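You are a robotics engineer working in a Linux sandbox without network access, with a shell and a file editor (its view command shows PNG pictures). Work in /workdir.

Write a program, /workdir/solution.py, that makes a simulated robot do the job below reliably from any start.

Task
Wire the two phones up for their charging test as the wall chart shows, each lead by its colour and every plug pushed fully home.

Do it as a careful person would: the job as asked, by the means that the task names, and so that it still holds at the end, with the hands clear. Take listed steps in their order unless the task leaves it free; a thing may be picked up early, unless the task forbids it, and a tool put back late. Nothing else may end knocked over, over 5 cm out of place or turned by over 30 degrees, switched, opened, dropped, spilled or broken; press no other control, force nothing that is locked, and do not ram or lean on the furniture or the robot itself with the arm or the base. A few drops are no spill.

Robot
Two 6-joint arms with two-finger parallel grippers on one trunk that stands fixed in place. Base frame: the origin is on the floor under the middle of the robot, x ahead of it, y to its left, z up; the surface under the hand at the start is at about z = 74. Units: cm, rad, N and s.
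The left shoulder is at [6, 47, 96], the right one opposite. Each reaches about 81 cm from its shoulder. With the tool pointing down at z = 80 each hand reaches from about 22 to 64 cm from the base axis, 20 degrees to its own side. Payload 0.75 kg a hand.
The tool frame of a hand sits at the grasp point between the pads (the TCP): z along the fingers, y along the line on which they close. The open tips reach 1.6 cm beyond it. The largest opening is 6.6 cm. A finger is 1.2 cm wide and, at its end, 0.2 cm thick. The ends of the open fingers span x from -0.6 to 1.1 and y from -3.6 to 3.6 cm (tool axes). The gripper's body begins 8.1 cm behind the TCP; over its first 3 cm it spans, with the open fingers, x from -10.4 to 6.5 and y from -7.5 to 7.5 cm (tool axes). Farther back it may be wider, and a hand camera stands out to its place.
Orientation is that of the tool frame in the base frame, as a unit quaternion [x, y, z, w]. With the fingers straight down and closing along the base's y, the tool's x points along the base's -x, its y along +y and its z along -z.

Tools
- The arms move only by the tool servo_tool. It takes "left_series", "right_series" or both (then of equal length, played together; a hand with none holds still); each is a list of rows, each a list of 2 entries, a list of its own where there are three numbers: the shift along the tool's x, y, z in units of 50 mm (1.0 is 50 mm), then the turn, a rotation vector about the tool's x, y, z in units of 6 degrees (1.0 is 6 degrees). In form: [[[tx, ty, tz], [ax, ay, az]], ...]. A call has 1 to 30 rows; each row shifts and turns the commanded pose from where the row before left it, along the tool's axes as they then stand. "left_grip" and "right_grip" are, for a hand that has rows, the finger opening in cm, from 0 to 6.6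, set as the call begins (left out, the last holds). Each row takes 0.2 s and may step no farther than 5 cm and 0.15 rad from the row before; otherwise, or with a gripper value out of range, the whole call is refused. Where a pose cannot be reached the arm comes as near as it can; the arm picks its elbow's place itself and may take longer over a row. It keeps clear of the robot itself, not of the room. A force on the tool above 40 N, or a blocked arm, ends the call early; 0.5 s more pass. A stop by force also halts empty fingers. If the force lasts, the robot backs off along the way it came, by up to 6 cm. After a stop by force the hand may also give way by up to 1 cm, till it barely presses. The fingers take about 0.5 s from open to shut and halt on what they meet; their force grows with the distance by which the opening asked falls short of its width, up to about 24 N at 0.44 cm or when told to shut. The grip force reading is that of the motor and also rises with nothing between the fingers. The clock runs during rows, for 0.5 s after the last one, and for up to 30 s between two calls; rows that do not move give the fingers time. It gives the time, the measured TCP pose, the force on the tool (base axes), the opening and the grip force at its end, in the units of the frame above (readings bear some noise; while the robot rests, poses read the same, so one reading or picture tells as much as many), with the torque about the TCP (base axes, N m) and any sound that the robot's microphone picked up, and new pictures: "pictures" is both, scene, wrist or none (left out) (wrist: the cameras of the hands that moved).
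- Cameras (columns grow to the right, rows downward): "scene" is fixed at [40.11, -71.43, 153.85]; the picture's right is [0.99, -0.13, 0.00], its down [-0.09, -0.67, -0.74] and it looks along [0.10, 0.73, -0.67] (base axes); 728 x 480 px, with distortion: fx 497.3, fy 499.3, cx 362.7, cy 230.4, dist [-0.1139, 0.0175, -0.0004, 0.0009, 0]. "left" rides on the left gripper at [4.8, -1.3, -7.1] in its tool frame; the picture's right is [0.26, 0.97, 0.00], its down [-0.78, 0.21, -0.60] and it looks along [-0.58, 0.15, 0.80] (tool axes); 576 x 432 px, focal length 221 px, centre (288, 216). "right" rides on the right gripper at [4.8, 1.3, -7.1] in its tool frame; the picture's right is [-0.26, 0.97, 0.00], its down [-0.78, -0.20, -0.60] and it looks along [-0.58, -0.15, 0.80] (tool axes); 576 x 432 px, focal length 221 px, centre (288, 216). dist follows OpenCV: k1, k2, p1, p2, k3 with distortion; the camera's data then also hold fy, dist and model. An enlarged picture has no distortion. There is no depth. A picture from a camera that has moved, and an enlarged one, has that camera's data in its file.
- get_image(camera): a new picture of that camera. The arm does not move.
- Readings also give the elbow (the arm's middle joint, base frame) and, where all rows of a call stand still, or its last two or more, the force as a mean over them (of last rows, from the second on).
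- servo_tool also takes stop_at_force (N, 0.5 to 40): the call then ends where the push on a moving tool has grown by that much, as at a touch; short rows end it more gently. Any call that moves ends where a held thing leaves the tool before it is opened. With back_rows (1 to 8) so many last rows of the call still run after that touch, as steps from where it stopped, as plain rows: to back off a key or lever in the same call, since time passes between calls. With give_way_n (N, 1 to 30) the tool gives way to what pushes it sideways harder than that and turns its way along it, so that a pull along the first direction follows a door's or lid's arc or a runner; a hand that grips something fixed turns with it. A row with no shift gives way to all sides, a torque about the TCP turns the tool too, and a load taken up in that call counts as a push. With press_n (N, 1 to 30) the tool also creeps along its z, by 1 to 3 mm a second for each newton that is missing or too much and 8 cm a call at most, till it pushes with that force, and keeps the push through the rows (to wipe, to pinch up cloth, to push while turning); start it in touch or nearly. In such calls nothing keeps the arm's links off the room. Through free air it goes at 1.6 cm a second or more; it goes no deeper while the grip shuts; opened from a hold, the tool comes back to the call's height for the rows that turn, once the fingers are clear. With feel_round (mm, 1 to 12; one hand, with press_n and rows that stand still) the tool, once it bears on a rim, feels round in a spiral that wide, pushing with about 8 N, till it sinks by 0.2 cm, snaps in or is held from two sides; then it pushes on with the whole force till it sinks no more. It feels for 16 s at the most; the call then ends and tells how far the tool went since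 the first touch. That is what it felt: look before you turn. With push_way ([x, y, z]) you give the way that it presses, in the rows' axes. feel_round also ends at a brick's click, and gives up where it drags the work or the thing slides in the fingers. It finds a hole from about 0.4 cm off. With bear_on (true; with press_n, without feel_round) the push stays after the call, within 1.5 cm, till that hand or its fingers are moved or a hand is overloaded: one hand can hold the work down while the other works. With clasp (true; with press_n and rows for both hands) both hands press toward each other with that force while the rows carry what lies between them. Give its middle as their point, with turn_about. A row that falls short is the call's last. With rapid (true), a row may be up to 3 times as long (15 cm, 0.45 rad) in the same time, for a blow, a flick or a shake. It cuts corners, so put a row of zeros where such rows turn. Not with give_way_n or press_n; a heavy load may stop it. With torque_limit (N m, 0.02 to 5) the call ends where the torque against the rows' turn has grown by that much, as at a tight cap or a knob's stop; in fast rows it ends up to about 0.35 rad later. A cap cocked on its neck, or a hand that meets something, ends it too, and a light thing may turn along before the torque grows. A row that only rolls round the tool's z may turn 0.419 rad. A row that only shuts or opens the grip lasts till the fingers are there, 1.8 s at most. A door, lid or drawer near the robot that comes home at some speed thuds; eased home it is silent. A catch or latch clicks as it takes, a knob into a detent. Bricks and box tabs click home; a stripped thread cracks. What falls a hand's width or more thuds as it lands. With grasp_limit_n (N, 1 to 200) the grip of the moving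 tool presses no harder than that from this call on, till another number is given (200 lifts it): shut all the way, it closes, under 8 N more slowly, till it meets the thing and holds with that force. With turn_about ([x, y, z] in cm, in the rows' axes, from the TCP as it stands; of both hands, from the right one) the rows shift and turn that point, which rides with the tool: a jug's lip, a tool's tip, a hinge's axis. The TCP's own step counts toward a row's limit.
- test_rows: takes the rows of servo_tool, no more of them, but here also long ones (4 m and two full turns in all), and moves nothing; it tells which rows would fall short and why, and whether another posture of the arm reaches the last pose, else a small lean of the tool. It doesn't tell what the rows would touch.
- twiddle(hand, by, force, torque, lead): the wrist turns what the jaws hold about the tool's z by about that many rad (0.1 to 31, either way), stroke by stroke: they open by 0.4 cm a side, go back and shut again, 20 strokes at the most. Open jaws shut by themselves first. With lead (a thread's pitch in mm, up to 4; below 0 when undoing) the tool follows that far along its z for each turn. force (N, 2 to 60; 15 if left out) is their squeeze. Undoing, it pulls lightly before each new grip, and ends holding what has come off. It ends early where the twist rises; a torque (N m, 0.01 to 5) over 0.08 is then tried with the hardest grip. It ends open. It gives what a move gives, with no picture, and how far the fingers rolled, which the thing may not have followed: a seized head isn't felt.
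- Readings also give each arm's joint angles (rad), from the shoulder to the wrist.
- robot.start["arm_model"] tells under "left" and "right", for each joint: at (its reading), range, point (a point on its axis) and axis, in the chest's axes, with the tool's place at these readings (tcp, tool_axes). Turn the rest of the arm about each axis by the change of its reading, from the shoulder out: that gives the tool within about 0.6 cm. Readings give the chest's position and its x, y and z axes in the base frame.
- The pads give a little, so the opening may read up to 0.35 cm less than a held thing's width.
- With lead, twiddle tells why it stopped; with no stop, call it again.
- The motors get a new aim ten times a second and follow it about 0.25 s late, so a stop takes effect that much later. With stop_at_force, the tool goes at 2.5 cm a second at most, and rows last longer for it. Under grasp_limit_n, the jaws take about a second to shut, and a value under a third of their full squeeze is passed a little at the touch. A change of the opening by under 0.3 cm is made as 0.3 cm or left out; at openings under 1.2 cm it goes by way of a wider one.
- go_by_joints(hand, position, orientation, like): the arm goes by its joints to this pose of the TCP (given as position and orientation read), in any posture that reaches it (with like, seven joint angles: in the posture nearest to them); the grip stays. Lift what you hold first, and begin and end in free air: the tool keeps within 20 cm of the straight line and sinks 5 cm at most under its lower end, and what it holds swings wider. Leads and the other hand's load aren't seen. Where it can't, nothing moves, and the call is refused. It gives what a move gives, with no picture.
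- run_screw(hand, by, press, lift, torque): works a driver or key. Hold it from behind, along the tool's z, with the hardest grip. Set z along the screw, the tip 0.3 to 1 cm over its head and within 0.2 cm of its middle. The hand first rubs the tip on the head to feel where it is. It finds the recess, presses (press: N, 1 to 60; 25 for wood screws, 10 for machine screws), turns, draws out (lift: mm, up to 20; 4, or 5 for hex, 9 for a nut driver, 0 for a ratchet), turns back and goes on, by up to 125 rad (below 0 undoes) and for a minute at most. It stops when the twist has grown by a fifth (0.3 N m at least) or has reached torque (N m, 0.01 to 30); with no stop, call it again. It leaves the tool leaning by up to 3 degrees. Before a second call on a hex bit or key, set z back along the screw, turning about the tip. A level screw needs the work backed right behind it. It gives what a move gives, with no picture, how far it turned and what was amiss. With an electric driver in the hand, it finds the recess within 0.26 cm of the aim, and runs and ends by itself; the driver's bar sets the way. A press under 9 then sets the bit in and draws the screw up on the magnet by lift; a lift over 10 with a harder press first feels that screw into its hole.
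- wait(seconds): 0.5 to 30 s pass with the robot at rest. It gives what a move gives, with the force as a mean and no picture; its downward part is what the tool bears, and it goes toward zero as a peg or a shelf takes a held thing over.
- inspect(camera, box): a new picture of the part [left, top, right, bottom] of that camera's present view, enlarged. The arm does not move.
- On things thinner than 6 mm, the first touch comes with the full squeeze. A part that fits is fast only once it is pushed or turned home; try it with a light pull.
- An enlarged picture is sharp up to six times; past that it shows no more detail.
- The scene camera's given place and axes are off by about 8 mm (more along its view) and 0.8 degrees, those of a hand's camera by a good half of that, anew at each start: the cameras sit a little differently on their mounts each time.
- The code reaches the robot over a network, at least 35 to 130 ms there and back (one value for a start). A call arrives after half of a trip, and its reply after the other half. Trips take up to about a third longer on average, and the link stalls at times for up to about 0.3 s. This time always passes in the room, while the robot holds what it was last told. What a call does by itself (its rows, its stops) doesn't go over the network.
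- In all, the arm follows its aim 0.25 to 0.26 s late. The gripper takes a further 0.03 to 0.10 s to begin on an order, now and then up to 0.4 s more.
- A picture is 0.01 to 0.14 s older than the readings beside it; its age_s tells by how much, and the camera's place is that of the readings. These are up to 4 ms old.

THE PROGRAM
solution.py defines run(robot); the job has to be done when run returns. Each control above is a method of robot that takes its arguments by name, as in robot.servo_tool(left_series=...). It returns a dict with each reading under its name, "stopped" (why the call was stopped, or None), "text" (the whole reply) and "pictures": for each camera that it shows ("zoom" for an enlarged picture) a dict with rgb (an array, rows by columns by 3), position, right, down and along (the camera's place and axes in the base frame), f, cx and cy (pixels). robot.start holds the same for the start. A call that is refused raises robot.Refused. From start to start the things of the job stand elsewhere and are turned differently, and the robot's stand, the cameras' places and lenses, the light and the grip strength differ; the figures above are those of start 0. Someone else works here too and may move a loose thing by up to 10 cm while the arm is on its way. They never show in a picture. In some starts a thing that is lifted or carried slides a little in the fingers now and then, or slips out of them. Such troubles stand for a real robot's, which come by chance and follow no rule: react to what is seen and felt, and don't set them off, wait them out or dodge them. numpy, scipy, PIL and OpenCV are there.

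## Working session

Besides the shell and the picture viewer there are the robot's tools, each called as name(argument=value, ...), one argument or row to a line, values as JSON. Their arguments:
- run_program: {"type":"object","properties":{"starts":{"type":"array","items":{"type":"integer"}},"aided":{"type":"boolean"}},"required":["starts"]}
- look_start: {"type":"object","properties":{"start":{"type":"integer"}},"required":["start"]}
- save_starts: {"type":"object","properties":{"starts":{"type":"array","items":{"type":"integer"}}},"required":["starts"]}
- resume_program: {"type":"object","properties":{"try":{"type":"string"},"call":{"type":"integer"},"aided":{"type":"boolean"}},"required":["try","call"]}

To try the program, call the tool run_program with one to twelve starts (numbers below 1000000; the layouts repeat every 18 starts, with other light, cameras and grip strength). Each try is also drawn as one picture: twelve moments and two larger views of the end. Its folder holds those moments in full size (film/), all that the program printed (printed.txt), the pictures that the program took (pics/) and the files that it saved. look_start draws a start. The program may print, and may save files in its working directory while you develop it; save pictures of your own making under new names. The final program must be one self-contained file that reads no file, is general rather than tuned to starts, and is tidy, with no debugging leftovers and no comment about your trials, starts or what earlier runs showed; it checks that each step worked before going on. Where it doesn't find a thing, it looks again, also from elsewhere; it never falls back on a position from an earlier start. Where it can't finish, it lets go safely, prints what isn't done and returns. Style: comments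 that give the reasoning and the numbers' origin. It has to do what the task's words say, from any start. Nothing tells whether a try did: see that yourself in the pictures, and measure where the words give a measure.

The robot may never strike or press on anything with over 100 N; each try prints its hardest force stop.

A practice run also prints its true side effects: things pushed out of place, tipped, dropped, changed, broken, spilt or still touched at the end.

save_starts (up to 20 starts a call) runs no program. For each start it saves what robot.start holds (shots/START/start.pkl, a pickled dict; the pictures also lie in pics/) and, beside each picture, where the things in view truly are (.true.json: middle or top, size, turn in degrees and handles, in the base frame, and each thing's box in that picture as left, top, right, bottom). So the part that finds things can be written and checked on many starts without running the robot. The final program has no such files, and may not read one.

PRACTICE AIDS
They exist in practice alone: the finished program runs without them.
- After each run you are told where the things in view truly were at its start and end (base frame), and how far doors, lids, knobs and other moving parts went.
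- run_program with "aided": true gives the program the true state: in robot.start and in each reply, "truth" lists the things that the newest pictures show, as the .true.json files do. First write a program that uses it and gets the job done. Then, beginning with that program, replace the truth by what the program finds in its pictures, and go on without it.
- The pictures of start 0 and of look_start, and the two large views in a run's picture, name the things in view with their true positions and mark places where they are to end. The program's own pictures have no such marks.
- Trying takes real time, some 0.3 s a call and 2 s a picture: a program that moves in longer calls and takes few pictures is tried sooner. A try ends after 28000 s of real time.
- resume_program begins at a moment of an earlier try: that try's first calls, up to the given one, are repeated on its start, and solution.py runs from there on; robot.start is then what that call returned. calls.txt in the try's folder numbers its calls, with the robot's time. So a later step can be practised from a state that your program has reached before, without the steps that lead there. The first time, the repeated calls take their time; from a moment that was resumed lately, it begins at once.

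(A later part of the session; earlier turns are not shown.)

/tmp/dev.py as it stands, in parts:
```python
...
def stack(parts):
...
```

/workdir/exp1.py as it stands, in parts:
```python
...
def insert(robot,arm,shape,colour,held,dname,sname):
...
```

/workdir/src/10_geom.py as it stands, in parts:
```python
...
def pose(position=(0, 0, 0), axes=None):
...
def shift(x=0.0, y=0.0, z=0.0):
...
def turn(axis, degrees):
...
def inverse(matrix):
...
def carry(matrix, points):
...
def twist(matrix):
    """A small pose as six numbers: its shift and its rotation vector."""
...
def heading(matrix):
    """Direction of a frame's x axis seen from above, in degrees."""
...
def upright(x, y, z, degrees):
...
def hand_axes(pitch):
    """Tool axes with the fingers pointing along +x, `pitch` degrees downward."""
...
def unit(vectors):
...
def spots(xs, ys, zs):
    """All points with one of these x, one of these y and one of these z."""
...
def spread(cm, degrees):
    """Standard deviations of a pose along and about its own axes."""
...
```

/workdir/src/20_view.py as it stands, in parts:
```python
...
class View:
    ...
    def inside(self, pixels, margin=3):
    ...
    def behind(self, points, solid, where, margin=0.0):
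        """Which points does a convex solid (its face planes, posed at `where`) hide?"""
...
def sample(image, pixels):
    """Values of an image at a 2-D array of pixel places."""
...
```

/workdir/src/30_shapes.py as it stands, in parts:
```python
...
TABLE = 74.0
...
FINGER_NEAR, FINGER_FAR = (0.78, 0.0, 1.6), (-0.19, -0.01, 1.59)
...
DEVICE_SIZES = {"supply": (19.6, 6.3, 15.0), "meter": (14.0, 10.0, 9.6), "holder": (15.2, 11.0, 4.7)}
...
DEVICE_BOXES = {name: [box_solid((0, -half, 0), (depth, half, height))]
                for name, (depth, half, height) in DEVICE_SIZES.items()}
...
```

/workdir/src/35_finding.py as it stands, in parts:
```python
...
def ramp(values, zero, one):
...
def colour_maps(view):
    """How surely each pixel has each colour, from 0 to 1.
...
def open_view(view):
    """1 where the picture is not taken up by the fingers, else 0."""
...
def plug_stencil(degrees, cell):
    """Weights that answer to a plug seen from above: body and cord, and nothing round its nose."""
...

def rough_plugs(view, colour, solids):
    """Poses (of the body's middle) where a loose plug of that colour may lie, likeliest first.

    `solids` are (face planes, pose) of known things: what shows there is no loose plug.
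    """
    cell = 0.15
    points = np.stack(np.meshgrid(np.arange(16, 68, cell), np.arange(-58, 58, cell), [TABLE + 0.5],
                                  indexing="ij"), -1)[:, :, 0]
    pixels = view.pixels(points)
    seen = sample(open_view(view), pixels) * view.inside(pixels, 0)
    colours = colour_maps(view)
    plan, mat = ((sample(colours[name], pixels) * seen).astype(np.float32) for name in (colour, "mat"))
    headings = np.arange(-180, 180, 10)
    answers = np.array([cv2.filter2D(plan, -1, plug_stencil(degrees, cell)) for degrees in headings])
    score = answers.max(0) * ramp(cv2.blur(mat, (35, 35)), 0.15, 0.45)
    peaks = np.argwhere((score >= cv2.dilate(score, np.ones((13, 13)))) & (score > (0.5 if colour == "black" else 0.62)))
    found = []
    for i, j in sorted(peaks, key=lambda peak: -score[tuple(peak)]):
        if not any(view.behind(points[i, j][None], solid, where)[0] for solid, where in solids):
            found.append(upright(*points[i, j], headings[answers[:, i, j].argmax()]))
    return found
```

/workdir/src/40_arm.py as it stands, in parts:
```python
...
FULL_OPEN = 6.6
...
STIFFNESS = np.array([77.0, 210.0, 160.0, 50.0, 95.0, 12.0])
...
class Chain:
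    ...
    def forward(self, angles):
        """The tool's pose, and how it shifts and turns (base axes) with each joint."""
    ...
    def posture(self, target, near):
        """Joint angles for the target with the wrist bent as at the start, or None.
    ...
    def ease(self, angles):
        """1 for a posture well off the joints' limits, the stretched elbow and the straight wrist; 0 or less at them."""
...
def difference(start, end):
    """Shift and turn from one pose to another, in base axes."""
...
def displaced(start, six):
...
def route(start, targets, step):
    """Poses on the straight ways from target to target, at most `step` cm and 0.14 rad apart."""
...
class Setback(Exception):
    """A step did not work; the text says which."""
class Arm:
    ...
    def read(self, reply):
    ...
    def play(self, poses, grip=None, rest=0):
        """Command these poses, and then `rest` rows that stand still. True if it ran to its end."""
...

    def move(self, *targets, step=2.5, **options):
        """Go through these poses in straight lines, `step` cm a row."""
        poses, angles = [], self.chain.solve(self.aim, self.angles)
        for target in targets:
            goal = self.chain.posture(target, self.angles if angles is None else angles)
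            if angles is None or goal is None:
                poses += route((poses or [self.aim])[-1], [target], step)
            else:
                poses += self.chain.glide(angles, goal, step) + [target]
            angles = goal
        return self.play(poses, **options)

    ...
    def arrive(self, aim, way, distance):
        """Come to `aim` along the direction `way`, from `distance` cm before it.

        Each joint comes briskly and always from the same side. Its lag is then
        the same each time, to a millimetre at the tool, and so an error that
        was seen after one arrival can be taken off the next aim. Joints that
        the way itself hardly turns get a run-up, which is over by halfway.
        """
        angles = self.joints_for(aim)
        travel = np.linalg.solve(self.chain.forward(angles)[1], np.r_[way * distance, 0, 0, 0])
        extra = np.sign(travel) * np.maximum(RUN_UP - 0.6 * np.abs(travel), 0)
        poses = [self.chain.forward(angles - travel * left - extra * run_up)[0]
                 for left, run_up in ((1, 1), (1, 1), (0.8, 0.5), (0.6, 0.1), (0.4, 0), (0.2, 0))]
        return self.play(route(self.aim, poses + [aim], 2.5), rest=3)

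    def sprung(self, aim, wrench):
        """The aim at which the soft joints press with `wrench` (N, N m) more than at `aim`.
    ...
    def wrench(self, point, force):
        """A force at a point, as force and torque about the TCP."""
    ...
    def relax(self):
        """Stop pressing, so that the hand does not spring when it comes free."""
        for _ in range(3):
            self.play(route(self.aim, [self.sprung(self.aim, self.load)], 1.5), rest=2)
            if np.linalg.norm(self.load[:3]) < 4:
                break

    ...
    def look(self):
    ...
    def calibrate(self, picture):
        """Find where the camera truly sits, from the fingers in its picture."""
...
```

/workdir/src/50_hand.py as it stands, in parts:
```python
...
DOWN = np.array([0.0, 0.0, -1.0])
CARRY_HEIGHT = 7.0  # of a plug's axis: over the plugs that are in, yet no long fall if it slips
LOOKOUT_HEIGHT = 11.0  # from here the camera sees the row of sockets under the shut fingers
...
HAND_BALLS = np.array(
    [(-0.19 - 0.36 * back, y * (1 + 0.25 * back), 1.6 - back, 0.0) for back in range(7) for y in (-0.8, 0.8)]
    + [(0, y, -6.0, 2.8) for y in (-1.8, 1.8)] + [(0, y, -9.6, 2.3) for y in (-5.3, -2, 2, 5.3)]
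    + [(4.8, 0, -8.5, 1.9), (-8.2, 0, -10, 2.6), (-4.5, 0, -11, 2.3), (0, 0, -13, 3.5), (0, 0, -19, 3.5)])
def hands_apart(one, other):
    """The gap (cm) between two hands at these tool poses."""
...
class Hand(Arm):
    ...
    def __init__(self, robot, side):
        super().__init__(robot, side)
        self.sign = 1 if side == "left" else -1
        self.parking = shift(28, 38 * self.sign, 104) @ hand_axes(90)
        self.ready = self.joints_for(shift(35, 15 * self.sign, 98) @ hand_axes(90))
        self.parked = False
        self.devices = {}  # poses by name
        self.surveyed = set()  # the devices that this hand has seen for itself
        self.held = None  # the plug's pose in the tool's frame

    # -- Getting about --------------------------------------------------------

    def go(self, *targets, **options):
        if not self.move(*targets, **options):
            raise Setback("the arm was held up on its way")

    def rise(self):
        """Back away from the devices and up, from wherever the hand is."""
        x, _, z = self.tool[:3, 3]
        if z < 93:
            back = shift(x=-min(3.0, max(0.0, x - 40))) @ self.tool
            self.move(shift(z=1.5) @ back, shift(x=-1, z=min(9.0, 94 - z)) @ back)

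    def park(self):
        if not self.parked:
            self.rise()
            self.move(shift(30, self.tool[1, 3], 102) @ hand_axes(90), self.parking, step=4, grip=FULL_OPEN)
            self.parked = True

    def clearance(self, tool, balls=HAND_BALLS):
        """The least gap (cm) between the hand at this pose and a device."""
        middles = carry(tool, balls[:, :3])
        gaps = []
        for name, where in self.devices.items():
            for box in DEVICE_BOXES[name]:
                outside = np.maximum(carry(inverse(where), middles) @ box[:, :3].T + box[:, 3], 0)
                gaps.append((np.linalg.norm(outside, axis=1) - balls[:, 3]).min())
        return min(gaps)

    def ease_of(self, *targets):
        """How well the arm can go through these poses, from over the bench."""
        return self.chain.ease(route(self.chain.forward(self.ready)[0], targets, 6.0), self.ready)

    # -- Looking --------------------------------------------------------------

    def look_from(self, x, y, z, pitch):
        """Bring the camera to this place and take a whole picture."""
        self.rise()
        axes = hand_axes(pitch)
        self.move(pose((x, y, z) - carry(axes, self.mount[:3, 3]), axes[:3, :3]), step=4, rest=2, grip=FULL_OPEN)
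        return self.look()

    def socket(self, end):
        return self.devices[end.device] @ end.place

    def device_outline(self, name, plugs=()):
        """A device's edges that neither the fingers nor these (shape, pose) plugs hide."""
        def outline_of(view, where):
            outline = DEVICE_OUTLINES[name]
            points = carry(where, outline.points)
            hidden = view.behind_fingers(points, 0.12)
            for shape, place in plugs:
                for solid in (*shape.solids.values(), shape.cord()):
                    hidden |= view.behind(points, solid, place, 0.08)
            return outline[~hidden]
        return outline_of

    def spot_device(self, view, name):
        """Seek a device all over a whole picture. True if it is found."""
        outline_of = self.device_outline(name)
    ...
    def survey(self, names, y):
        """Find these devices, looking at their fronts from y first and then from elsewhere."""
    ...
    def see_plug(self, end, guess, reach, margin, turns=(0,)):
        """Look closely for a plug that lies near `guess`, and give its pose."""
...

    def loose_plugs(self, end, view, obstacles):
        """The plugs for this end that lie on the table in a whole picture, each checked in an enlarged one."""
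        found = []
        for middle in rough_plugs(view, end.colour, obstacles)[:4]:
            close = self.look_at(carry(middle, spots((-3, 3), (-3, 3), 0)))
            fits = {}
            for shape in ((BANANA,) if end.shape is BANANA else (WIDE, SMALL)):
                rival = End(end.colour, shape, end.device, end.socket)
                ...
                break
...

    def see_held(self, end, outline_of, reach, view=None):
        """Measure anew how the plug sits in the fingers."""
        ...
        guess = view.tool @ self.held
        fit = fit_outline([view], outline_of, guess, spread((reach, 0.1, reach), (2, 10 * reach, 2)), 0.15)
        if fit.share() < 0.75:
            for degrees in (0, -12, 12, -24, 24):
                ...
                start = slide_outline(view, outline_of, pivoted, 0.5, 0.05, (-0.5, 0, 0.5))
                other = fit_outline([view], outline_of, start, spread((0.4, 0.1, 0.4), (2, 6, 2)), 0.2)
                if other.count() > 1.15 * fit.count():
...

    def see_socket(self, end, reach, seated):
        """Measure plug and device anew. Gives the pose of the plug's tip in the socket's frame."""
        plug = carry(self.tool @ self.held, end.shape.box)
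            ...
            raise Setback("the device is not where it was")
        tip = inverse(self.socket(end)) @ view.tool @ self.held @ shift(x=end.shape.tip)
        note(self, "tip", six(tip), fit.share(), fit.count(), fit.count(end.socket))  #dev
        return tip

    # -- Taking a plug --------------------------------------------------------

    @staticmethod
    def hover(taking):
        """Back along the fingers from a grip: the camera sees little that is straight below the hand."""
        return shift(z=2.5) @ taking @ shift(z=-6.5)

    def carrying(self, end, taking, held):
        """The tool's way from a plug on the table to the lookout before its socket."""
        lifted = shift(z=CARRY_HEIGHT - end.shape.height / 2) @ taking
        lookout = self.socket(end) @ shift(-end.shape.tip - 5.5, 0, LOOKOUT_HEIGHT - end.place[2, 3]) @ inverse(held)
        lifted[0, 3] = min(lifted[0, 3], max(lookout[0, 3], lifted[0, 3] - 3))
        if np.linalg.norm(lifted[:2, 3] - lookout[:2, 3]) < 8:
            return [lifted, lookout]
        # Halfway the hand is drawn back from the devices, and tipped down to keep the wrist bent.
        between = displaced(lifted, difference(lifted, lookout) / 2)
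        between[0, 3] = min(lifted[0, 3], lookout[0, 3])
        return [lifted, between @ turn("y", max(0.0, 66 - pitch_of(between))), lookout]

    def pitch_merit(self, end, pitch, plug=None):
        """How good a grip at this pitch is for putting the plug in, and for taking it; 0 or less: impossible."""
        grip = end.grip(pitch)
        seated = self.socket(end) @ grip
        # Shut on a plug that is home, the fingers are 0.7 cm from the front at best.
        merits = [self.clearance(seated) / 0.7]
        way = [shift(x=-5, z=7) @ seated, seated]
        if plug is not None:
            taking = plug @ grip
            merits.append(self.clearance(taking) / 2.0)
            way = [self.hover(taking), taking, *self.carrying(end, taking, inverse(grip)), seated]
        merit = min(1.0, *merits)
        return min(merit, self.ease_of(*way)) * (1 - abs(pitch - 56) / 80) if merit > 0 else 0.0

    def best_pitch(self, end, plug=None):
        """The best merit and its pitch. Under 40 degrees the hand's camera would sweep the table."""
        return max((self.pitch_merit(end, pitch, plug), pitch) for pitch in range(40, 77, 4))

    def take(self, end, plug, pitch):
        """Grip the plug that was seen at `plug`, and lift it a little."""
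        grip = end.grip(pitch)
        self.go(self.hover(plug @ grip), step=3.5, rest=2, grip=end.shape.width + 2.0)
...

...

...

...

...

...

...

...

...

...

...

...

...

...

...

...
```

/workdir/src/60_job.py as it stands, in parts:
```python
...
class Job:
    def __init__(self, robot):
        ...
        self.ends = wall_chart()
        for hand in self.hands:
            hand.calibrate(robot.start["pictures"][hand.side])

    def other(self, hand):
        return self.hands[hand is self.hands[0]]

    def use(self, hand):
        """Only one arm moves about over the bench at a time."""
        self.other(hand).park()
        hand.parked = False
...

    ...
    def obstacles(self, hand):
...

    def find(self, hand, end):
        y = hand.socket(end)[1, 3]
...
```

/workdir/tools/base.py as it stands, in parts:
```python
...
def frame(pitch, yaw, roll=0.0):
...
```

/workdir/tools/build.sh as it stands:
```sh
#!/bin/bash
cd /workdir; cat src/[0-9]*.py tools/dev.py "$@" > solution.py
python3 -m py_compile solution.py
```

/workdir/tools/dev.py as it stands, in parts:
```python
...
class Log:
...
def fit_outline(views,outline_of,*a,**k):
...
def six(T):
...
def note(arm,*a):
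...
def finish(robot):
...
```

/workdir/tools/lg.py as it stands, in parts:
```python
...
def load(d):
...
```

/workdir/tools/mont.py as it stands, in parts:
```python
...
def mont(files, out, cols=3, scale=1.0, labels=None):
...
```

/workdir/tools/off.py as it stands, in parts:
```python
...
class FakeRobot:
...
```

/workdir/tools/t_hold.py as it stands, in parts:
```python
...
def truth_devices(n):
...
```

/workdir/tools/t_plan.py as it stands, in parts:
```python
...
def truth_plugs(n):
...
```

```bash
cd /workdir; python3 - <<'EOF'
s=open('src/40_arm.py').read()
a=s.index("    def move(self, *targets"); b=s.index("        poses, angles = [], self.chain.solve")
s=s[:a]+'''    def move(self, *targets, step=1.5, **options):
        """Short straight moves, `step` cm a row."""
        return self.play(route(self.aim, targets, step), **options)

    def travel(self, *targets, step=3.5, **options):
        """Long moves through free air, in which the hand may turn a lot."""
'''+s[b:]
s=s.replace("return self.play(route(self.aim, poses + [aim], 2.5), rest=3)","return self.move(*poses, aim, step=2.5, rest=3)")
s=s.replace("self.play(route(self.aim, [self.sprung(self.aim, self.load)], 1.5), rest=2)","self.move(self.sprung(self.aim, self.load), rest=2)")
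open('src/40_arm.py','w').write(s)

s=open('src/35_finding.py').read()
a=s.index("def rough_plugs"); 
s=s[:a]+'''class Plan:
    """A whole picture's colours, redrawn as a plan of the bench."""

    CELL = 0.15

    def __init__(self, view):
        self.view = view
        self.points = np.stack(np.meshgrid(np.arange(16, 68, self.CELL), np.arange(-58, 58, self.CELL),
                                           [TABLE + 0.5], indexing="ij"), -1)[:, :, 0]
        pixels = view.pixels(self.points)
        seen = sample(open_view(view), pixels) * view.inside(pixels, 0)
        self.colours = {name: (sample(plane, pixels) * seen).astype(np.float32)
                        for name, plane in colour_maps(view).items()}

    def plugs(self, colour, solids):
        """Poses (of the body's middle) where a loose plug of that colour may lie, likeliest first.

        `solids` are (face planes, pose) of known things: what shows there is no loose plug.
        """
        headings = np.arange(-180, 180, 10)
        answers = np.array([cv2.filter2D(self.colours[colour], -1, plug_stencil(degrees, self.CELL))
                            for degrees in headings])
        score = answers.max(0) * ramp(cv2.blur(self.colours["mat"], (35, 35)), 0.15, 0.45)
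        peaks = (score >= cv2.dilate(score, np.ones((13, 13)))) & (score > (0.5 if colour == "black" else 0.62))
        found = []
        for i, j in sorted(np.argwhere(peaks), key=lambda peak: -score[tuple(peak)]):
            if not any(self.view.behind(self.points[i, j][None], solid, where)[0] for solid, where in solids):
                found.append(upright(*self.points[i, j], headings[answers[:, i, j].argmax()]))
        return found

    def room(self, points):
        """For each point, how far (cm) the mat is seen to be bare all round it."""
        bare = (cv2.blur(self.colours["mat"], (3, 3)) > 0.6).astype(np.uint8)
        cells = (points[None, :, 1::-1] - self.points[0, 0, 1::-1]) / self.CELL
        return sample(cv2.distanceTransform(bare, cv2.DIST_L2, 5), cells)[0] * self.CELL

'''
open('src/35_finding.py','w').write(s)

s=open('src/50_hand.py').read()
a=s.index("    # -- Getting about"); b=s.index("    def socket(self, end):")
s=s[:a]+'''    # -- Getting about --------------------------------------------------------

    def go(self, *targets, **options):
        if not self.travel(*targets, **options):
            raise Setback("the arm was held up on its way")

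    def rise(self):
        """Back away from the devices and up, from wherever the hand is."""
        x, _, z = self.tool[:3, 3]
        if z < 92:
            back = shift(x=-min(3.0, max(0.0, x - 40))) @ self.tool
            self.move(shift(z=1.5) @ back, shift(x=-1, z=94 - z) @ back, step=2.5)

    def park(self):
        for _ in range(3):
            if not self.parked:
                self.rise()
                self.parked = self.travel(shift(30, self.tool[1, 3], 102) @ hand_axes(90), self.parking, grip=FULL_OPEN)

    def clearance(self, tool, balls=HAND_BALLS):
        """The least gap (cm) between the hand at this pose and a device."""
        middles = carry(tool, balls[:, :3])
        gaps = []
        for name, where in self.devices.items():
            for box in DEVICE_BOXES[name]:
                outside = np.maximum(carry(inverse(where), middles) @ box[:, :3].T + box[:, 3], 0)
                gaps.append((np.linalg.norm(outside, axis=1) - balls[:, 3]).min())
        return min(gaps)

    def ease_of(self, *targets):
        """How well the arm can take these poses: 1 at best, 0 or less if it cannot."""
        worst, angles = 1.0, self.ready
        for target in targets:
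            if worst > 0:
                angles = self.chain.posture(target, angles)
                worst = min(worst, self.chain.ease(angles))
        return worst

    # -- Looking --------------------------------------------------------------

    def look_from(self, x, y, z, pitch):
        """Bring the camera to this place, or as near as the arm can, and take a whole picture."""
        self.rise()
        for nearer in (0, 5, 10, 15, 20):
            axes = hand_axes(pitch)
            target = pose((x - nearer / 2, y + nearer * self.sign, z) - carry(axes, self.mount[:3, 3]), axes[:3, :3])
            if self.ease_of(target) > 0.1:
                self.travel(target, rest=2, grip=FULL_OPEN)
                break
        return self.look()

'''+s[b:]
s=s.replace('''    def loose_plugs(self, end, view, obstacles):
        """The plugs for this end that lie on the table in a whole picture, each checked in an enlarged one."""
        found = []
        for middle in rough_plugs(view, end.colour, obstacles)[:4]:''','''    def loose_plugs(self, end, plan, obstacles):
        """The plugs for this end that lie on the table in a whole picture, each checked in an enlarged one."""
        found = []
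        for middle in plan.plugs(end.colour, obstacles)[:4]:''')
s=s.replace('''        fit = fit_outline([view], outline_of, guess, spread((reach, 0.1, reach), (2, 10 * reach, 2)), 0.15)
''','''        # Between flat pads the plug can only slide along them and pivot.
        trust = spread((reach, reach / 5, reach), (4 * reach, 12 * reach, 4 * reach))
        fit = fit_outline([view], outline_of, guess, trust, 0.15)
''').replace("spread((0.4, 0.1, 0.4), (2, 6, 2)), 0.2)","np.maximum(trust, spread((0.4, 0, 0.4), (0, 6, 0))), 0.2)")
a=s.index("    # -- Taking a plug")
s=s[:a]+'''    # -- Taking a plug --------------------------------------------------------

    @staticmethod
    def hover(taking):
        """Back along the fingers from a grip: the camera sees little that is straight below the hand."""
        return shift(z=2.5) @ taking @ shift(z=-6.5)

    def taking_merit(self, taking):
        """How good this pose is for taking a plug from the table: 1 at best, 0 or less if impossible."""
        merit = min(1.0, self.clearance(taking) / 2.0)
        return min(merit, self.ease_of(shift(z=8) @ self.hover(taking), self.hover(taking), taking)) if merit > 0 else 0.0

    def pitch_merit(self, end, pitch, plug=None):
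        """The same for a grip at this pitch, for putting the plug in and for taking it from `plug`."""
        grip = end.grip(pitch)
        seated = self.socket(end) @ grip
        # Shut on a plug that is home, the fingers are 0.7 cm from the front at best.
        merit = min(1.0, self.clearance(seated) / 0.7,
                    self.ease_of(self.lookout(end, inverse(grip)), shift(x=-6) @ seated, seated))
        if merit > 0 and plug is not None:
            merit = min(merit, self.taking_merit(plug @ grip))
        return max(0.0, merit) * (1 - abs(pitch - 56) / 80)

    def take(self, end, plug, pitch):
        """Grip the plug that was seen at `plug`, and lift it a little. Gives the pose where it lay."""
        grip = end.grip(pitch)
        hover = self.hover(plug @ grip)
        self.go(shift(z=8) @ hover, hover, rest=2, grip=end.shape.width + 2.0)
        plug = self.see_plug(end, plug, 2.4, 2.5, (-8, 0, 8))
        aim = shift(z=2.2) @ plug @ grip
        for attempt in range(4):
            self.arrive(aim, DOWN, 3.0)
            plug = self.see_plug(end, plug, 0.8, 1.0)
            ahead, aside, above = (inverse(plug) @ self.tool)[:3, 3] - grip[:3, 3]
            note(self, "take", six(inverse(plug) @ self.tool @ inverse(grip)), self.load[:3])  #dev
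            if attempt and abs(ahead) < 0.3 and abs(aside) < 0.4 and above < 0.3:
                break
            # Aimed a little into the table, so that it stops the fingers at the right height.
            aim = displaced(self.aim, difference(self.tool, shift(z=-0.25) @ plug @ grip))
        self.held = inverse(self.tool) @ plug
        self.held[1, 3] = 0
        self.play([], grip=0, rest=5)
        self.move(shift(z=3.5) @ self.tool, step=1.0, rest=2)
        self.see_held(end, end.outline, 0.6)
        return plug

    def carry_to(self, goal):
        """Carry the lifted plug to this pose of the tool, far enough back to pass the devices."""
        lift = max(0.0, TABLE + CARRY_HEIGHT - (self.tool @ self.held)[2, 3])
        balls = np.vstack([HAND_BALLS, np.r_[carry(self.held, (1.0, 0, 0)), 1.0]])
        for back in (0, 3, 6, 9):
            lifted = shift(-min(back, 3), 0, lift) @ self.tool
            between = shift(x=-back) @ displaced(lifted, difference(lifted, goal) / 2)
            way = [lifted, between, goal] if back else [lifted, goal]
            gaps = [self.clearance(tool, balls) for tool in route(lifted, way, 2.0)]
            if min(gaps) > min(3.0, gaps[-1] - 0.3):
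                break
        # Tipped down, the wrist stays bent where the arm would otherwise not get through.
        way = [max((tool @ turn("y", degrees) for degrees in (0, 10, 20)), key=lambda tipped: min(0.3, self.ease_of(tipped)))
               for tool in way[:-1]]
        self.go(*way, goal, step=2.0, rest=2)

    def let_go(self, end):
        """Open the fingers and draw them back along the cord, clear of the knobs, then up."""
        back = -(self.tool @ self.held)[:3, 0]
        self.play([], grip=end.shape.width + 1.2, rest=3)
        self.held = None
        self.move(pose(1.5 * back) @ shift(z=0.8) @ self.aim, pose(4 * back) @ shift(z=5) @ self.aim, rest=2)

    def put_down(self, end, plug):
        """Lay the held plug on the table at this pose. The fingers are opened whatever happens."""
        try:
            if self.opening > 0.3:
                lying = plug @ inverse(self.held)
                self.carry_to(shift(z=CARRY_HEIGHT - 1) @ lying)
                self.move(displaced(self.aim, difference(self.tool, shift(z=0.2) @ lying)), step=1.0, rest=2)
        finally:
            self.let_go(end)

    # -- Putting it in --------------------------------------------------------

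    def lookout(self, end, held):
        return self.socket(end) @ shift(-end.shape.tip - 5.5, 0, LOOKOUT_HEIGHT - end.place[2, 3]) @ inverse(held)

    def tool_at(self, end, depth, offset=(0, 0)):
        """The tool's pose with the plug square to its socket, its tip `depth` cm inside and `offset` (y, z) aside."""
        return self.socket(end) @ shift(depth - end.shape.tip, *offset) @ inverse(self.held)

    def approach(self, end, depth, offset=(0, 0)):
        if self.clearance(self.tool_at(end, end.shape.tip)) < 0.15:
            raise Setback("the plug has slid too far in the fingers")
        aim = displaced(self.aim, difference(self.tool, self.tool_at(end, depth, offset)))
        if not self.arrive(aim, self.socket(end)[:3, 0], 2.0):
            raise Setback("the arm was held up before the socket")

    def bring(self, end, seated):
        """Carry the plug that was just lifted to 2.5 cm before its socket."""
        self.carry_to(self.lookout(end, self.held))
        self.see_socket(end, 2.5, seated)
        self.go(self.tool_at(end, -4.5), step=1.5)
        self.approach(end, -2.5)
        self.see_socket(end, 1.0, seated)

    def slip(self, end):
        """The way (y, z of the socket) in which the tip slides over the front when it is driven against it.

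        The arm is stiff along itself and soft across, so it gives way sideways.
        """
        rates = self.socket(end)[:3, :3].T @ self.chain.forward(self.angles)[1][:3]
        give = rates @ (rates / STIFFNESS).T
        return unit(-give[1:, 0] / give[0, 0])

    def sweep(self, end, seated, across):
        """Let the tip slide over the hole, `across` cm beside its middle, so that it drops in.

        The hole leaves 0.5 mm all round, less than the arm can be placed to. A
        slide finds it from 1.2 mm beside its line and anywhere along it.
        Gives the tip's pose in the socket's frame, or None if it slid past.
        """
        along = self.slip(end)
        aside = np.array([-along[1], along[0]])
        offset = across * aside - 0.28 * along
        for _ in range(6):
            # Come in by stages: the depth is the least certain of what is seen.
            first = self.tip(end)[0, 3] < -1.5
            self.approach(end, -0.9 if first else -0.45, offset)
            tip = self.see_socket(end, 0.6 if first else 0.4, seated)
            miss = offset - tip[1:3, 3]
            if (abs(miss @ aside) < 0.1 and abs(miss @ along) < 0.16 and -0.7 < tip[0, 3] < -0.1
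                    and np.abs(twist(tip)[3:]).max() < np.radians(2)):
                break
        self.drag, axes = self.load, self.socket(end)[:3, :3]
        steps = np.arange(0.13, 0.85 - tip[0, 3], 0.13)
        self.play([pose(axes @ (step, *(miss * min(1.0, step / 0.4)))) @ self.aim for step in steps], rest=3)
        tip = self.see_socket(end, 0.4, seated)
        note(self, "SWEEP", across, along, tip[:3, 3], axes.T @ (self.load - self.drag)[:3])  #dev
        return tip if tip[0, 3] > 0.35 or (tip[1:3, 3] @ along < 0.2 and np.hypot(*tip[1:3, 3]) < 0.35) else None

    def bear(self, point, force, wiggle=()):
        """Press with `force` (N) at `point`, beyond the joints' drag. `wiggle`: degrees to roll the wrist by, in turn.

        The readings scatter by 1.5 N, so only part of what they show amiss is made good at a time.
        """
        wanted = self.wrench(point, force)
        aim = self.sprung(self.aim, wanted - self.pressing + 0.6 * (self.pressing + self.load - self.drag))
        self.pressing = wanted
        return self.move(*(aim @ turn("z", degrees) for degrees in wiggle), aim, step=1.2, rest=3)

    def push_home(self, end, seated, tip):
        """Push straight, harder by steps, till the plug snaps in. True if it is home.

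        A plug snaps at 13 to 16 N, and the supply and the holder slide at about
        17. The wiggle takes off some friction, and leaning down adds to their grip.
        """
        self.pressing, self.sounds, start = self.drag - self.load, [], self.socket(end)
        for force in (6, 8, 10, 11.5, 13, 14, 15, 16, 17, 18.5, 20, 22):
            # In the hole's mouth the tip is steered to the middle.
            sideways = -2.0 * unit(tip[1:3, 3]) if tip[0, 3] < 0.25 else (0, -2.0)
            point = (self.tool @ self.held @ shift(x=end.shape.tip))[:3, 3]
            went = self.bear(point, self.socket(end)[:3, :3] @ (force, *sideways), (3, -3, 3, -3))
            snapped = any("snap" in sound for sound in self.sounds)
            if snapped:
                self.relax()
            tip = self.see_socket(end, 0.6, seated)
            slid = np.linalg.norm(self.socket(end)[:3, 3] - start[:3, 3])
            note(self, "push", force, tip[:3, 3], self.socket(end)[:3, :3].T @ (self.load - self.drag)[:3], "slid", slid, snapped)  #dev
            if snapped:
                return tip[0, 3] > end.shape.tip - 0.3
            if not went or slid > 1.2 or (force >= 10 and tip[0, 3] < 0.2):
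                break
        return False

    def draw_out(self, end):
        """Back off from the socket, to where the plug hangs free."""
        self.relax()
        self.move(displaced(self.aim, difference(self.tool, self.tool_at(end, -1.2))), step=0.7, rest=2)

    def put_in(self, end, seated):
        for across in (0, 0.1, -0.1, 0.04, -0.19, 0.19, -0.04, 0.28, -0.28):
            tip = self.sweep(end, seated, across)
            if tip is not None:
                start = self.socket(end)
                if self.push_home(end, seated, tip):
                    return
                if np.linalg.norm(self.socket(end)[:3, 3] - start[:3, 3]) > 1.0:
                    raise Setback("the device slides away before the plug is home")
            self.draw_out(end)
            self.see_socket(end, 0.6, seated)
        raise Setback("the plug does not go in")

    # -- Holding the meter down -----------------------------------------------

    def best_hold(self, end, other):
        """Where to press on the meter while the other hand is at `other`: (merit, tool pose or None).

        The nearer to the plug's line, the less the meter can turn about the fingers.
        """
        shoulder, holds = self.chain.points[1], []
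        for spot in spots(np.arange(2.5, 12, 3), np.arange(-7.5, 8, 2.5), DEVICE_SIZES["meter"][2]):
            point = carry(self.devices["meter"], spot)
            outward = np.degrees(np.arctan2(*(point - shoulder)[1::-1]))
            for inward, pitch, _ in spots((0, 15, 30, 45, 60), (32, 42, 52, 62), 0):
                axes = turn("z", outward - self.sign * inward) @ hand_axes(pitch)
                tool = pose(point - carry(axes, FINGER_NEAR), axes[:3, :3])
                # The wrist is 20 cm behind the TCP; at 60.6 cm from the shoulder the elbow is straight.
                if np.linalg.norm(carry(tool, (0, 0, -20)) - shoulder) < 58.5:
                    gap = min(hands_apart(tool, other), 1.5 + self.clearance(tool, HAND_BALLS[HAND_BALLS[:, 3] > 0]))
                    holds.append((min(gap, 5.0) - abs(spot[1] - end.place[1, 3]) / 8, gap, tool))
        for merit, gap, tool in sorted(holds, key=lambda hold: -hold[0])[:25]:
            if gap > 1.0 and self.ease_of(*self.hold_way(tool)) > 0.15:
                self.gap = gap  #dev
                return merit, tool
        return -3.0, None

    def hold_way(self, tool):
        """From its own side and from above, over the supply's top."""
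        above = shift(z=4.0) @ tool
        return [shift(-3, 14 * self.sign, 10) @ above, shift(z=5) @ above @ shift(z=-3), above, tool]

    def hold_down(self, tool):
        """Set the shut fingers on the meter and press down with 20 N, which trebles its grip on the mat."""
        self.parked = False
        self.way_back = self.hold_way(tool)[-2::-1]
        self.go(*self.way_back[::-1], grip=0)
        self.move(shift(z=-3.0) @ tool, step=0.7, rest=2)
        note(self, "hold touch", difference(self.tool, self.aim)[:3], self.load[:3], self.gap)  #dev
        self.drag, self.pressing = np.zeros(6), -self.load
        for _ in range(2):
            self.bear(carry(self.tool, FINGER_NEAR), 20 * DOWN)
        note(self, "hold", difference(tool, self.tool)[:3], self.load[:3])  #dev
        if self.load[2] < 12 or abs(self.tool[2, 3] - tool[2, 3]) > 4:
            raise Setback("the other hand cannot hold the meter down")

    def release(self):
        self.relax()
        self.move(shift(z=3) @ self.aim)
        self.parked = self.travel(*self.way_back, self.parking)
'''
s=s.replace('''        tip = inverse(self.socket(end)) @ view.tool @ self.held @ shift(x=end.shape.tip)
''','''        tip = self.tip(end)
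''').replace('''    def see_socket(self, end, reach, seated):
        """Measure plug and device anew. Gives the pose of the plug's tip in the socket's frame."""''','''    def tip(self, end):
        """The pose of the held plug's tip in the socket's frame."""
        return inverse(self.socket(end)) @ self.tool @ self.held @ shift(x=end.shape.tip)

    def see_socket(self, end, reach, seated):
        """Measure plug and device anew, and give the tip's pose."""''')
s=s.replace('''        self.held = None  # the plug's pose in the tool's frame
''','''        self.held = None  # the plug's pose in the tool's frame
        self.drag = np.zeros(6)  # the load that the joints' friction alone shows
        self.pressing = np.zeros(6)  # the force and torque last asked for
        self.way_back = []
''')
open('src/50_hand.py','w').write(s)

s=open('src/60_job.py').read()
s=s.replace('''        for hand in self.hands:
            hand.calibrate(''','''        for hand, twin in zip(self.hands, self.hands[::-1]):
            hand.twin = twin
            hand.calibrate(''')
s=s.replace('''    def other(self, hand):
        return self.hands[hand is self.hands[0]]

''','').replace("self.other(hand)","hand.twin")
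a=s.index("    def find(self, hand, end):")
s=s[:a]+'''    def find(self, hand, end, y):
        """Look for the loose plug, from over y first. Gives its pose and the plan that it is in, or None."""
        for x, aside in ((40, 0), (47, 12), (47, -12), (33, 0), (40, 26), (40, -26)):
            if -14 <= (y + aside) * hand.sign <= 48:
                plan = Plan(self.use(hand).look_from(x, y + aside, 108, 100))
                plugs = hand.loose_plugs(end, plan, self.obstacles(hand))
                if plugs:
                    # The supply stands left of the meter: it takes the left plug, so the lead isn't twisted.
                    return max(plugs, key=lambda plug: plug[1, 3] * (1 if end.device == "supply" else -1)), plan
        return None

    def merit(self, hand, end, plug=None):
        """How well this hand can do this end, with the other one's help at the meter: (merit, pitch).

        Under 40 degrees of pitch the hand's camera would sweep the table.
        """
        if end.device not in hand.surveyed:
            return 0.0, None
        merits = sorted(((hand.pitch_merit(end, pitch, plug), pitch) for pitch in range(40, 77, 4)), reverse=True)
        if end.device == "meter":
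            merits = [(np.sqrt(merit) * (hand.twin.best_hold(end, hand.twin.socket(end) @ end.grip(pitch))[0] + 3.5) / 8.5, pitch)
                      for merit, pitch in merits[:3] if merit > 0] or merits
        return max(merits)

    def plug_in(self, hand, end, plug, pitch):
        seated, helper = self.seated(), hand.twin
        try:
            plug = hand.take(end, plug, pitch)
            hand.bring(end, seated)
            hold = helper.best_hold(end, helper.socket(end) @ inverse(hand.held))[1] if end.device == "meter" else None
            try:
                if hold is not None:
                    helper.hold_down(hold)
                hand.put_in(end, seated)
                end.home = True
            finally:
                if not end.home:
                    hand.draw_out(end)
                if hold is not None:
                    helper.release()
            hand.let_go(end)
        finally:
            if hand.held is not None:
                hand.put_down(end, plug)

    def lay_aside(self, hand, end, plug, plan):
        """Move a plug to a bare spot from which it can be put in. False if this hand cannot."""
        places = spots(np.arange(32, 48.0), np.arange(-40, 41.0), TABLE + end.shape.height / 2)
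        socket = hand.socket(end)
        # It should lie free, and be moved no farther than need be: its lead drags the other plug along.
        worth = (np.minimum(plan.room(places - (1.5, 0, 0)), 3.5) - np.linalg.norm(places - plug[:3, 3], axis=1) / 25
                 - np.abs(places[:, 1] - socket[1, 3]) / 20)
        putters = [putter for putter in self.hands if self.merit(putter, end)[0] > 0]
        pitches = [pitch for pitch in (64, 56, 76, 88, 48, 40) if hand.taking_merit(plug @ end.grip(pitch)) > 0.05]
        for index in np.argsort(-worth)[:400:4] if pitches else ():
            place = upright(*places[index], heading(socket))
            # The two arms' readings differ by up to 3 cm, so the spot has to do with that much to spare.
            if any(all(max(putter.pitch_merit(end, pitch, shift(y=off) @ place) for pitch in (44, 52, 60, 68)) > 0.15
                       for off in (-3, 3)) for putter in putters):
                for pitch in pitches:
                    if hand.taking_merit(place @ end.grip(pitch)) > 0.1:
                        note(hand, "ASIDE", end, six(plug), six(place), pitch, plan.room(places - (1.5, 0, 0))[index])  #dev
                        try:
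                            place[2, 3] = hand.take(end, plug, pitch)[2, 3]
                            plug = place
                        finally:
                            if hand.held is not None:
                                hand.put_down(end, plug)
                        return True
        return False

    def connect(self, end):
        """One try at this end: put its plug in, or else lay it where that can be done."""
        self.survey()
        if any(end.device not in hand.devices for hand in self.hands):
            raise Setback(f"the {end.device} is not to be seen")
        merits = {hand: self.merit(hand, end)[0] for hand in self.hands}
        first, second = sorted(self.hands, key=merits.get, reverse=True)
        y, seen = first.socket(end)[1, 3], []
        for hand in (first, second):
            found = self.find(hand, end, hand.sign * max(-10.0, y * hand.sign))
            if found:
                plug, plan = found
                y = plug[1, 3]
                merit, pitch = self.merit(hand, end, plug)
                note(hand, "PLAN", end, merit, pitch, merits[hand])  #dev
                if merit > 0.03:
                    return self.plug_in(hand, end, plug, pitch)
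                seen.append(hand)
                if (hand is second or self.merit(second, end, plug)[0] <= 0.1) and self.lay_aside(hand, end, plug, plan):
                    return None
        raise Setback("the plug cannot be reached" if seen else "the plug is not to be seen")

    def do(self):
        for _ in range(3):
            for end in self.ends:
                for _ in range(2):
                    if not end.home:
                        try:
                            self.connect(end)
                        except Setback as setback:
                            note(self.hands[0], "SETBACK", end, setback)  #dev
                            end.trouble = str(setback)
                            # Something may have been moved: look at the devices anew.
                            for hand in self.hands:
                                hand.surveyed.clear()
        for hand in self.hands:
            hand.park()
        for end in self.ends:
            if not end.home:
                print(f"Not done: {end}: {end.trouble}.")


def run(robot):
    robot = Log(robot)  #dev
    Job(robot).do()
    finish(robot)  #dev
'''
open('src/60_job.py','w').write(s)
EOF
tools/build.sh; python3 tools/t_plan.py
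```

```text
 0 | L0.2 60 | L0.7 52 g5 | L0.9 48 | L0.9 56 g5 | R0.8 56 g5 | R1.0 56 | R0.5 40 g4 | R1.0 56 3s
 1 | L0.8 44 | L0.9 56 g5 | L0.8 44 | L0.5 56 g5 | R0.7 52 g5 | R0.8 64 | L0.0 76 g-9 | R0.9 48 3s
 2 | L0.9 52 | L0.6 44 g5 | L0.3 40 | R0.6 56 g2 | R0.7 56 g4 | R0.8 44 | R0.6 52 g3 | R0.6 56 2s
 3 | L0.6 56 | L0.8 56 g5 | L0.8 48 | L0.8 48 g5 | R0.5 40 g5 | R0.9 56 | L0.0 76 g-9 | R1.0 56 2s
 4 | L0.4 52 | L0.7 48 g5 | L0.9 52 | L0.6 56 g5 | L0.5 48 g1 | L0.0 None | L0.0 76 g-9 | L0.0 None 2s
 5 | L0.9 52 | L0.8 56 g5 | L0.0 76 | L0.8 56 g5 | R0.4 44 g5 | R1.0 56 | L0.0 76 g-9 | R1.0 56 2s
 6 | L0.8 56 | L0.9 52 g5 | L0.8 56 | R0.3 40 g3 | R0.9 56 g5 | R0.8 44 | R0.5 56 g4 | R0.5 76 3s
 7 | L0.9 52 | L0.8 56 g5 | L0.6 56 | R0.5 48 g1 | R0.8 52 g4 | L0.0 None | R0.7 52 g3 | L0.0 None 2s
 8 | L0.9 52 | L0.8 56 g5 | L0.9 48 | L0.8 56 g5 | R0.5 60 g5 | R1.0 56 | R0.4 40 g4 | R1.0 56 2s
 9 | L0.8 56 | L0.8 56 g5 | L0.5 60 | L0.8 56 g5 | L0.7 48 g2 | R1.0 56 | L0.0 76 g-9 | R0.8 52 2s
10 | L0.9 52 | L0.3 40 g5 | L0.5 48 | R0.5 56 g1 | R0.6 40 g3 | R0.8 68 | R0.4 72 g2 | R0.6 72 2s
11 | L0.9 52 | L0.9 56 g5 | L0.9 52 | R0.5 44 g3 | R0.7 72 g5 | R0.7 72 | R0.8 48 g5 | R0.7 52 3s
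12 | L0.6 44 | L0.6 48 g5 | L0.9 52 | R0.6 56 g2 | R0.7 44 g3 | R0.7 72 | R0.4 56 g3 | R0.5 76 2s
13 | L0.9 52 | L0.9 52 g5 | L0.8 56 | R0.3 40 g2 | R0.8 60 g4 | L0.0 None | R0.7 52 g4 | L0.0 None 2s
14 | L0.4 48 | L0.7 52 g5 | L0.8 40 | L0.7 56 g4 | L0.0 48 g-9 | R1.0 56 | L0.0 76 g-9 | R1.0 56 2s
15 | L0.9 52 | L0.6 48 g5 | L0.0 76 | R0.1 68 g-9 | R0.6 44 g3 | R0.6 76 | R0.3 64 g2 | R0.8 60 2s
16 | L0.9 52 | L0.9 56 g5 | L0.9 52 | L0.6 64 g5 | R0.8 52 g4 | R1.0 56 | R0.4 48 g3 | R1.0 56 3s
17 | L0.0 64 | L0.7 72 g5 | L0.9 52 | L0.5 48 g5 | R0.8 56 g4 | R0.9 48 | R0.7 52 g3 | R1.0 56 3s
```

```bash
cd /workdir; cat > /tmp/a.py <<'EOF'
exec(open('/workdir/tools/t_plan.py').read().split("for n in range(18)")[0])
for n,ei in((0,0),(5,2),(15,2),(17,0),(14,4),(15,3),(2,2)):
    st=pickle.load(open(f'/workdir/shots/{n}/start.pkl','rb')); d=truth_devices(n); P=truth_plugs(n)
    J=Job(FakeRobot(st))
    for h in J.hands: h.devices=d; h.surveyed=set(d)
    e=J.ends[ei]; ps=list(P.get(f'{e.colour} {e.shape.name.lower()} plug',{}).values())
    plug=max(ps,key=lambda p:p[1,3]*(1 if e.device=='supply' else -1))
    print(n,e,'socket',J.hands[0].socket(e)[:2,3],round(heading(d[e.device])),'plug',plug[:2,3],round(heading(plug)))
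    for h in J.hands:
        if h.side=='right' and e.device=='supply': continue
        o=''
        for p in range(40,77,4):
            g=e.grip(p); q=h.chain.posture(h.socket(e)@g,h.ready); q2=h.chain.posture(plug@g,h.ready)
            o+=f' {p}:{h.pitch_merit(e,p):.1f}/{h.taking_merit(plug@g):.1f}'+(f'({q[3]:.1f},{q[4]:.2f})' if q is not None else '')
        print('   ',h.side[0],o)
EOF
python3 /tmp/a.py
```

```text
0 black banana plug into supply MINUS socket [51.21 28.62] -2 plug [43.86 31.02] -15
    l  40:0.6/-0.1(-2.3,0.54) 44:0.8/-0.3(-2.1,0.44) 48:0.8/-0.2(-1.9,0.36) 52:0.6/0.0(-1.6,0.30) 56:0.6/0.1(-1.2,0.27) 60:0.5/0.2(-0.9,0.30) 64:0.3/-0.1(-0.6,0.36) 68:0.0/0.1(-0.4,0.43) 72:0.0/0.4(-0.3,0.52) 76:0.0/0.5(-0.2,0.62)
5 red banana plug into supply PLUS socket [58.08 26.07] 18 plug [40.16 21.28] 15
    l  40:0.0/1.0(-1.4,0.69) 44:0.0/1.0(-1.3,0.65) 48:0.0/1.0(-1.1,0.63) 52:0.0/1.0(-1.0,0.62) 56:0.0/1.0(-0.8,0.63) 60:0.0/1.0(-0.7,0.66) 64:0.0/1.0(-0.5,0.70) 68:0.0/1.0(-0.4,0.76) 72:0.0/1.0(-0.3,0.82) 76:0.0/1.0(-0.2,0.89)
15 red banana plug into supply PLUS socket [51.   7.5] 0 plug [43.27 -2.38] 28
    l  40:0.8/0.0(-1.3,0.72) 44:0.8/0.0(-1.2,0.69) 48:0.9/0.0(-1.0,0.69) 52:0.9/0.0(-0.9,0.69) 56:0.8/0.0(-0.7,0.72) 60:0.5/0.0(-0.6,0.76) 64:0.3/0.0(-0.5,0.81) 68:0.0/0.0(-0.4,0.87) 72:0.0/0.0(-0.3,0.95) 76:0.0/0.0(-0.2,1.03)
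17 black banana plug into supply MINUS socket [52.45 21.54] 1 plug [47.71 26.27] -23
    l  40:0.8/-0.2(-1.8,0.57) 44:0.8/-0.0(-1.6,0.50) 48:0.9/-0.2(-1.4,0.46) 52:0.9/-0.0(-1.2,0.44) 56:0.8/-0.1(-1.0,0.44) 60:0.5/-0.2(-0.7,0.47) 64:0.3/0.0(-0.5,0.52) 68:0.0/0.1(-0.4,0.59) 72:0.0/0.0(-0.3,0.67) 76:0.0/0.0(-0.2,0.75)
14 blue wide USB plug into meter OUT B socket [56.25  3.73] 4 plug [44.6  6.5] 0
    l  40:0.5/1.0(-1.1,0.84) 44:0.5/1.0(-0.9,0.85) 48:0.5/1.0(-0.8,0.87) 52:0.5/1.0(-0.7,0.91) 56:0.4/1.0(-0.6,0.96) 60:0.3/1.0(-0.5,1.03) 64:0.1/1.0(-0.4,1.12) 68:0.0/1.0(-0.3,1.25) 72:0.0/1.0 76:0.0/1.0
    r  40:0.0/-0.1(-0.9,0.90) 44:0.0/-0.1(-0.8,0.96) 48:0.0/-0.1(-0.6,1.07) 52:0.0/-0.2 56:0.0/-0.2 60:0.0/-0.4 64:0.0/0.0 68:0.0/0.0 72:0.0/0.0 76:0.0/0.0
15 red banana plug into meter PLUS socket [51.   -6.46] 0 plug [47.07 -9.38] 28
    l  40:0.0/0.0(-0.9,1.08) 44:0.0/0.0(-0.8,1.15) 48:0.0/0.0 52:0.0/0.0 56:0.0/0.0 60:0.0/0.0 64:0.0/0.0 68:0.0/0.0 72:0.0/0.0 76:0.0/0.0
    r  40:0.8/0.7(-1.3,0.73) 44:0.8/0.7(-1.1,0.71) 48:0.9/0.5(-1.0,0.71) 52:0.9/0.4(-0.8,0.72) 56:1.0/0.4(-0.7,0.74) 60:0.9/0.6(-0.6,0.78) 64:0.9/0.9(-0.5,0.84) 68:0.8/1.0(-0.4,0.90) 72:0.8/0.9(-0.3,0.98) 76:0.5/0.6(-0.2,1.06)
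2 red banana plug into supply PLUS socket [55.41  5.98] 13 plug [42.74 -3.17] -31
    l  40:0.3/1.0(-1.0,0.97) 44:0.1/0.9(-0.9,0.97) 48:0.0/0.9(-0.8,0.98) 52:0.0/1.0(-0.7,1.00) 56:0.0/1.0(-0.6,1.03) 60:0.0/1.0(-0.5,1.07) 64:0.1/1.0(-0.4,1.13) 68:0.0/1.0(-0.4,1.20) 72:0.0/0.8(-0.3,1.29) 76:0.0/0.6
```

```bash
cd /workdir; python3 - <<'EOF'
import sys,glob; sys.path.insert(0,'tools')
from mont import mont
from PIL import Image; import numpy as np
ims=[np.array(Image.open(glob.glob(f'shots/{n}/pics/*scene.png')[0]).convert('RGB'))[70:470,170:620] for n in(5,14,15,2)]
mont(ims,'view/a.png',4,1.0,['5','14','15','2'])
EOF
cat > /tmp/a.py <<'EOF'
exec(open('/workdir/tools/t_plan.py').read().split("for n in range(18)")[0])
for n in range(18):
    d=truth_devices(n); print(n,{k:(v[:2,3].round(1).tolist(),round(heading(v))) for k,v in d.items()})
EOF
python3 /tmp/a.py
```

```text
0 {'meter': ([51.0, 5.5], 0), 'supply': ([51.1, 25.6], -2), 'holder': ([53.7, -17.7], 1)}
1 {'holder': ([54.6, -19.7], 5), 'meter': ([52.7, 5.3], -4), 'supply': ([54.1, 25.2], -4)}
2 {'meter': ([51.0, -9.5], 0), 'supply': ([54.7, 8.9], 13), 'holder': ([53.8, -31.9], -8)}
3 {'holder': ([50.9, -15.4], 4), 'supply': ([52.6, 29.5], 7), 'meter': ([53.5, 9.0], 2)}
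4 {'supply': ([51.6, 30.2], 7), 'meter': ([52.8, 10.8], 4)}
5 {'holder': ([50.5, -13.2], -1), 'meter': ([51.0, 10.5], 0), 'supply': ([57.2, 28.9], 18)}
6 {'meter': ([51.0, 0.5], 0), 'supply': ([57.8, 19.6], -3), 'holder': ([50.1, -25.0], 0)}
7 {'supply': ([51.2, 14.7], -2), 'meter': ([51.1, -4.9], 3)}
8 {'meter': ([55.0, 4.4], 5), 'holder': ([54.2, -18.6], -5), 'supply': ([57.5, 23.7], 8)}
9 {'meter': ([52.3, 11.0], 1), 'holder': ([57.8, -13.9], -4), 'supply': ([57.6, 29.8], 11)}
10 {'meter': ([53.6, -10.0], 0), 'supply': ([56.4, 8.4], 9), 'holder': ([57.5, -32.8], -9)}
11 {'meter': ([50.5, -1.2], 3), 'supply': ([51.9, 18.8], 20), 'holder': ([53.8, -24.6], 1)}
12 {'meter': ([50.7, -8.8], 2), 'supply': ([52.2, 11.2], 11), 'holder': ([55.6, -33.8], 5)}
13 {'meter': ([51.0, 0.5], 0), 'supply': ([56.6, 19.0], 4)}
14 {'meter': ([55.7, 11.3], 4), 'holder': ([53.6, -13.8], -1), 'supply': ([58.2, 30.5], -1)}
15 {'meter': ([51.0, -9.5], 0), 'holder': ([49.8, -32.5], -2), 'supply': ([51.0, 10.5], 0)}
16 {'holder': ([54.3, -23.2], -7), 'meter': ([51.1, 1.9], -10), 'supply': ([51.6, 20.4], 1)}
17 {'holder': ([48.3, -23.0], 1), 'meter': ([51.0, 0.5], 0), 'supply': ([52.5, 18.5], 1)}
```

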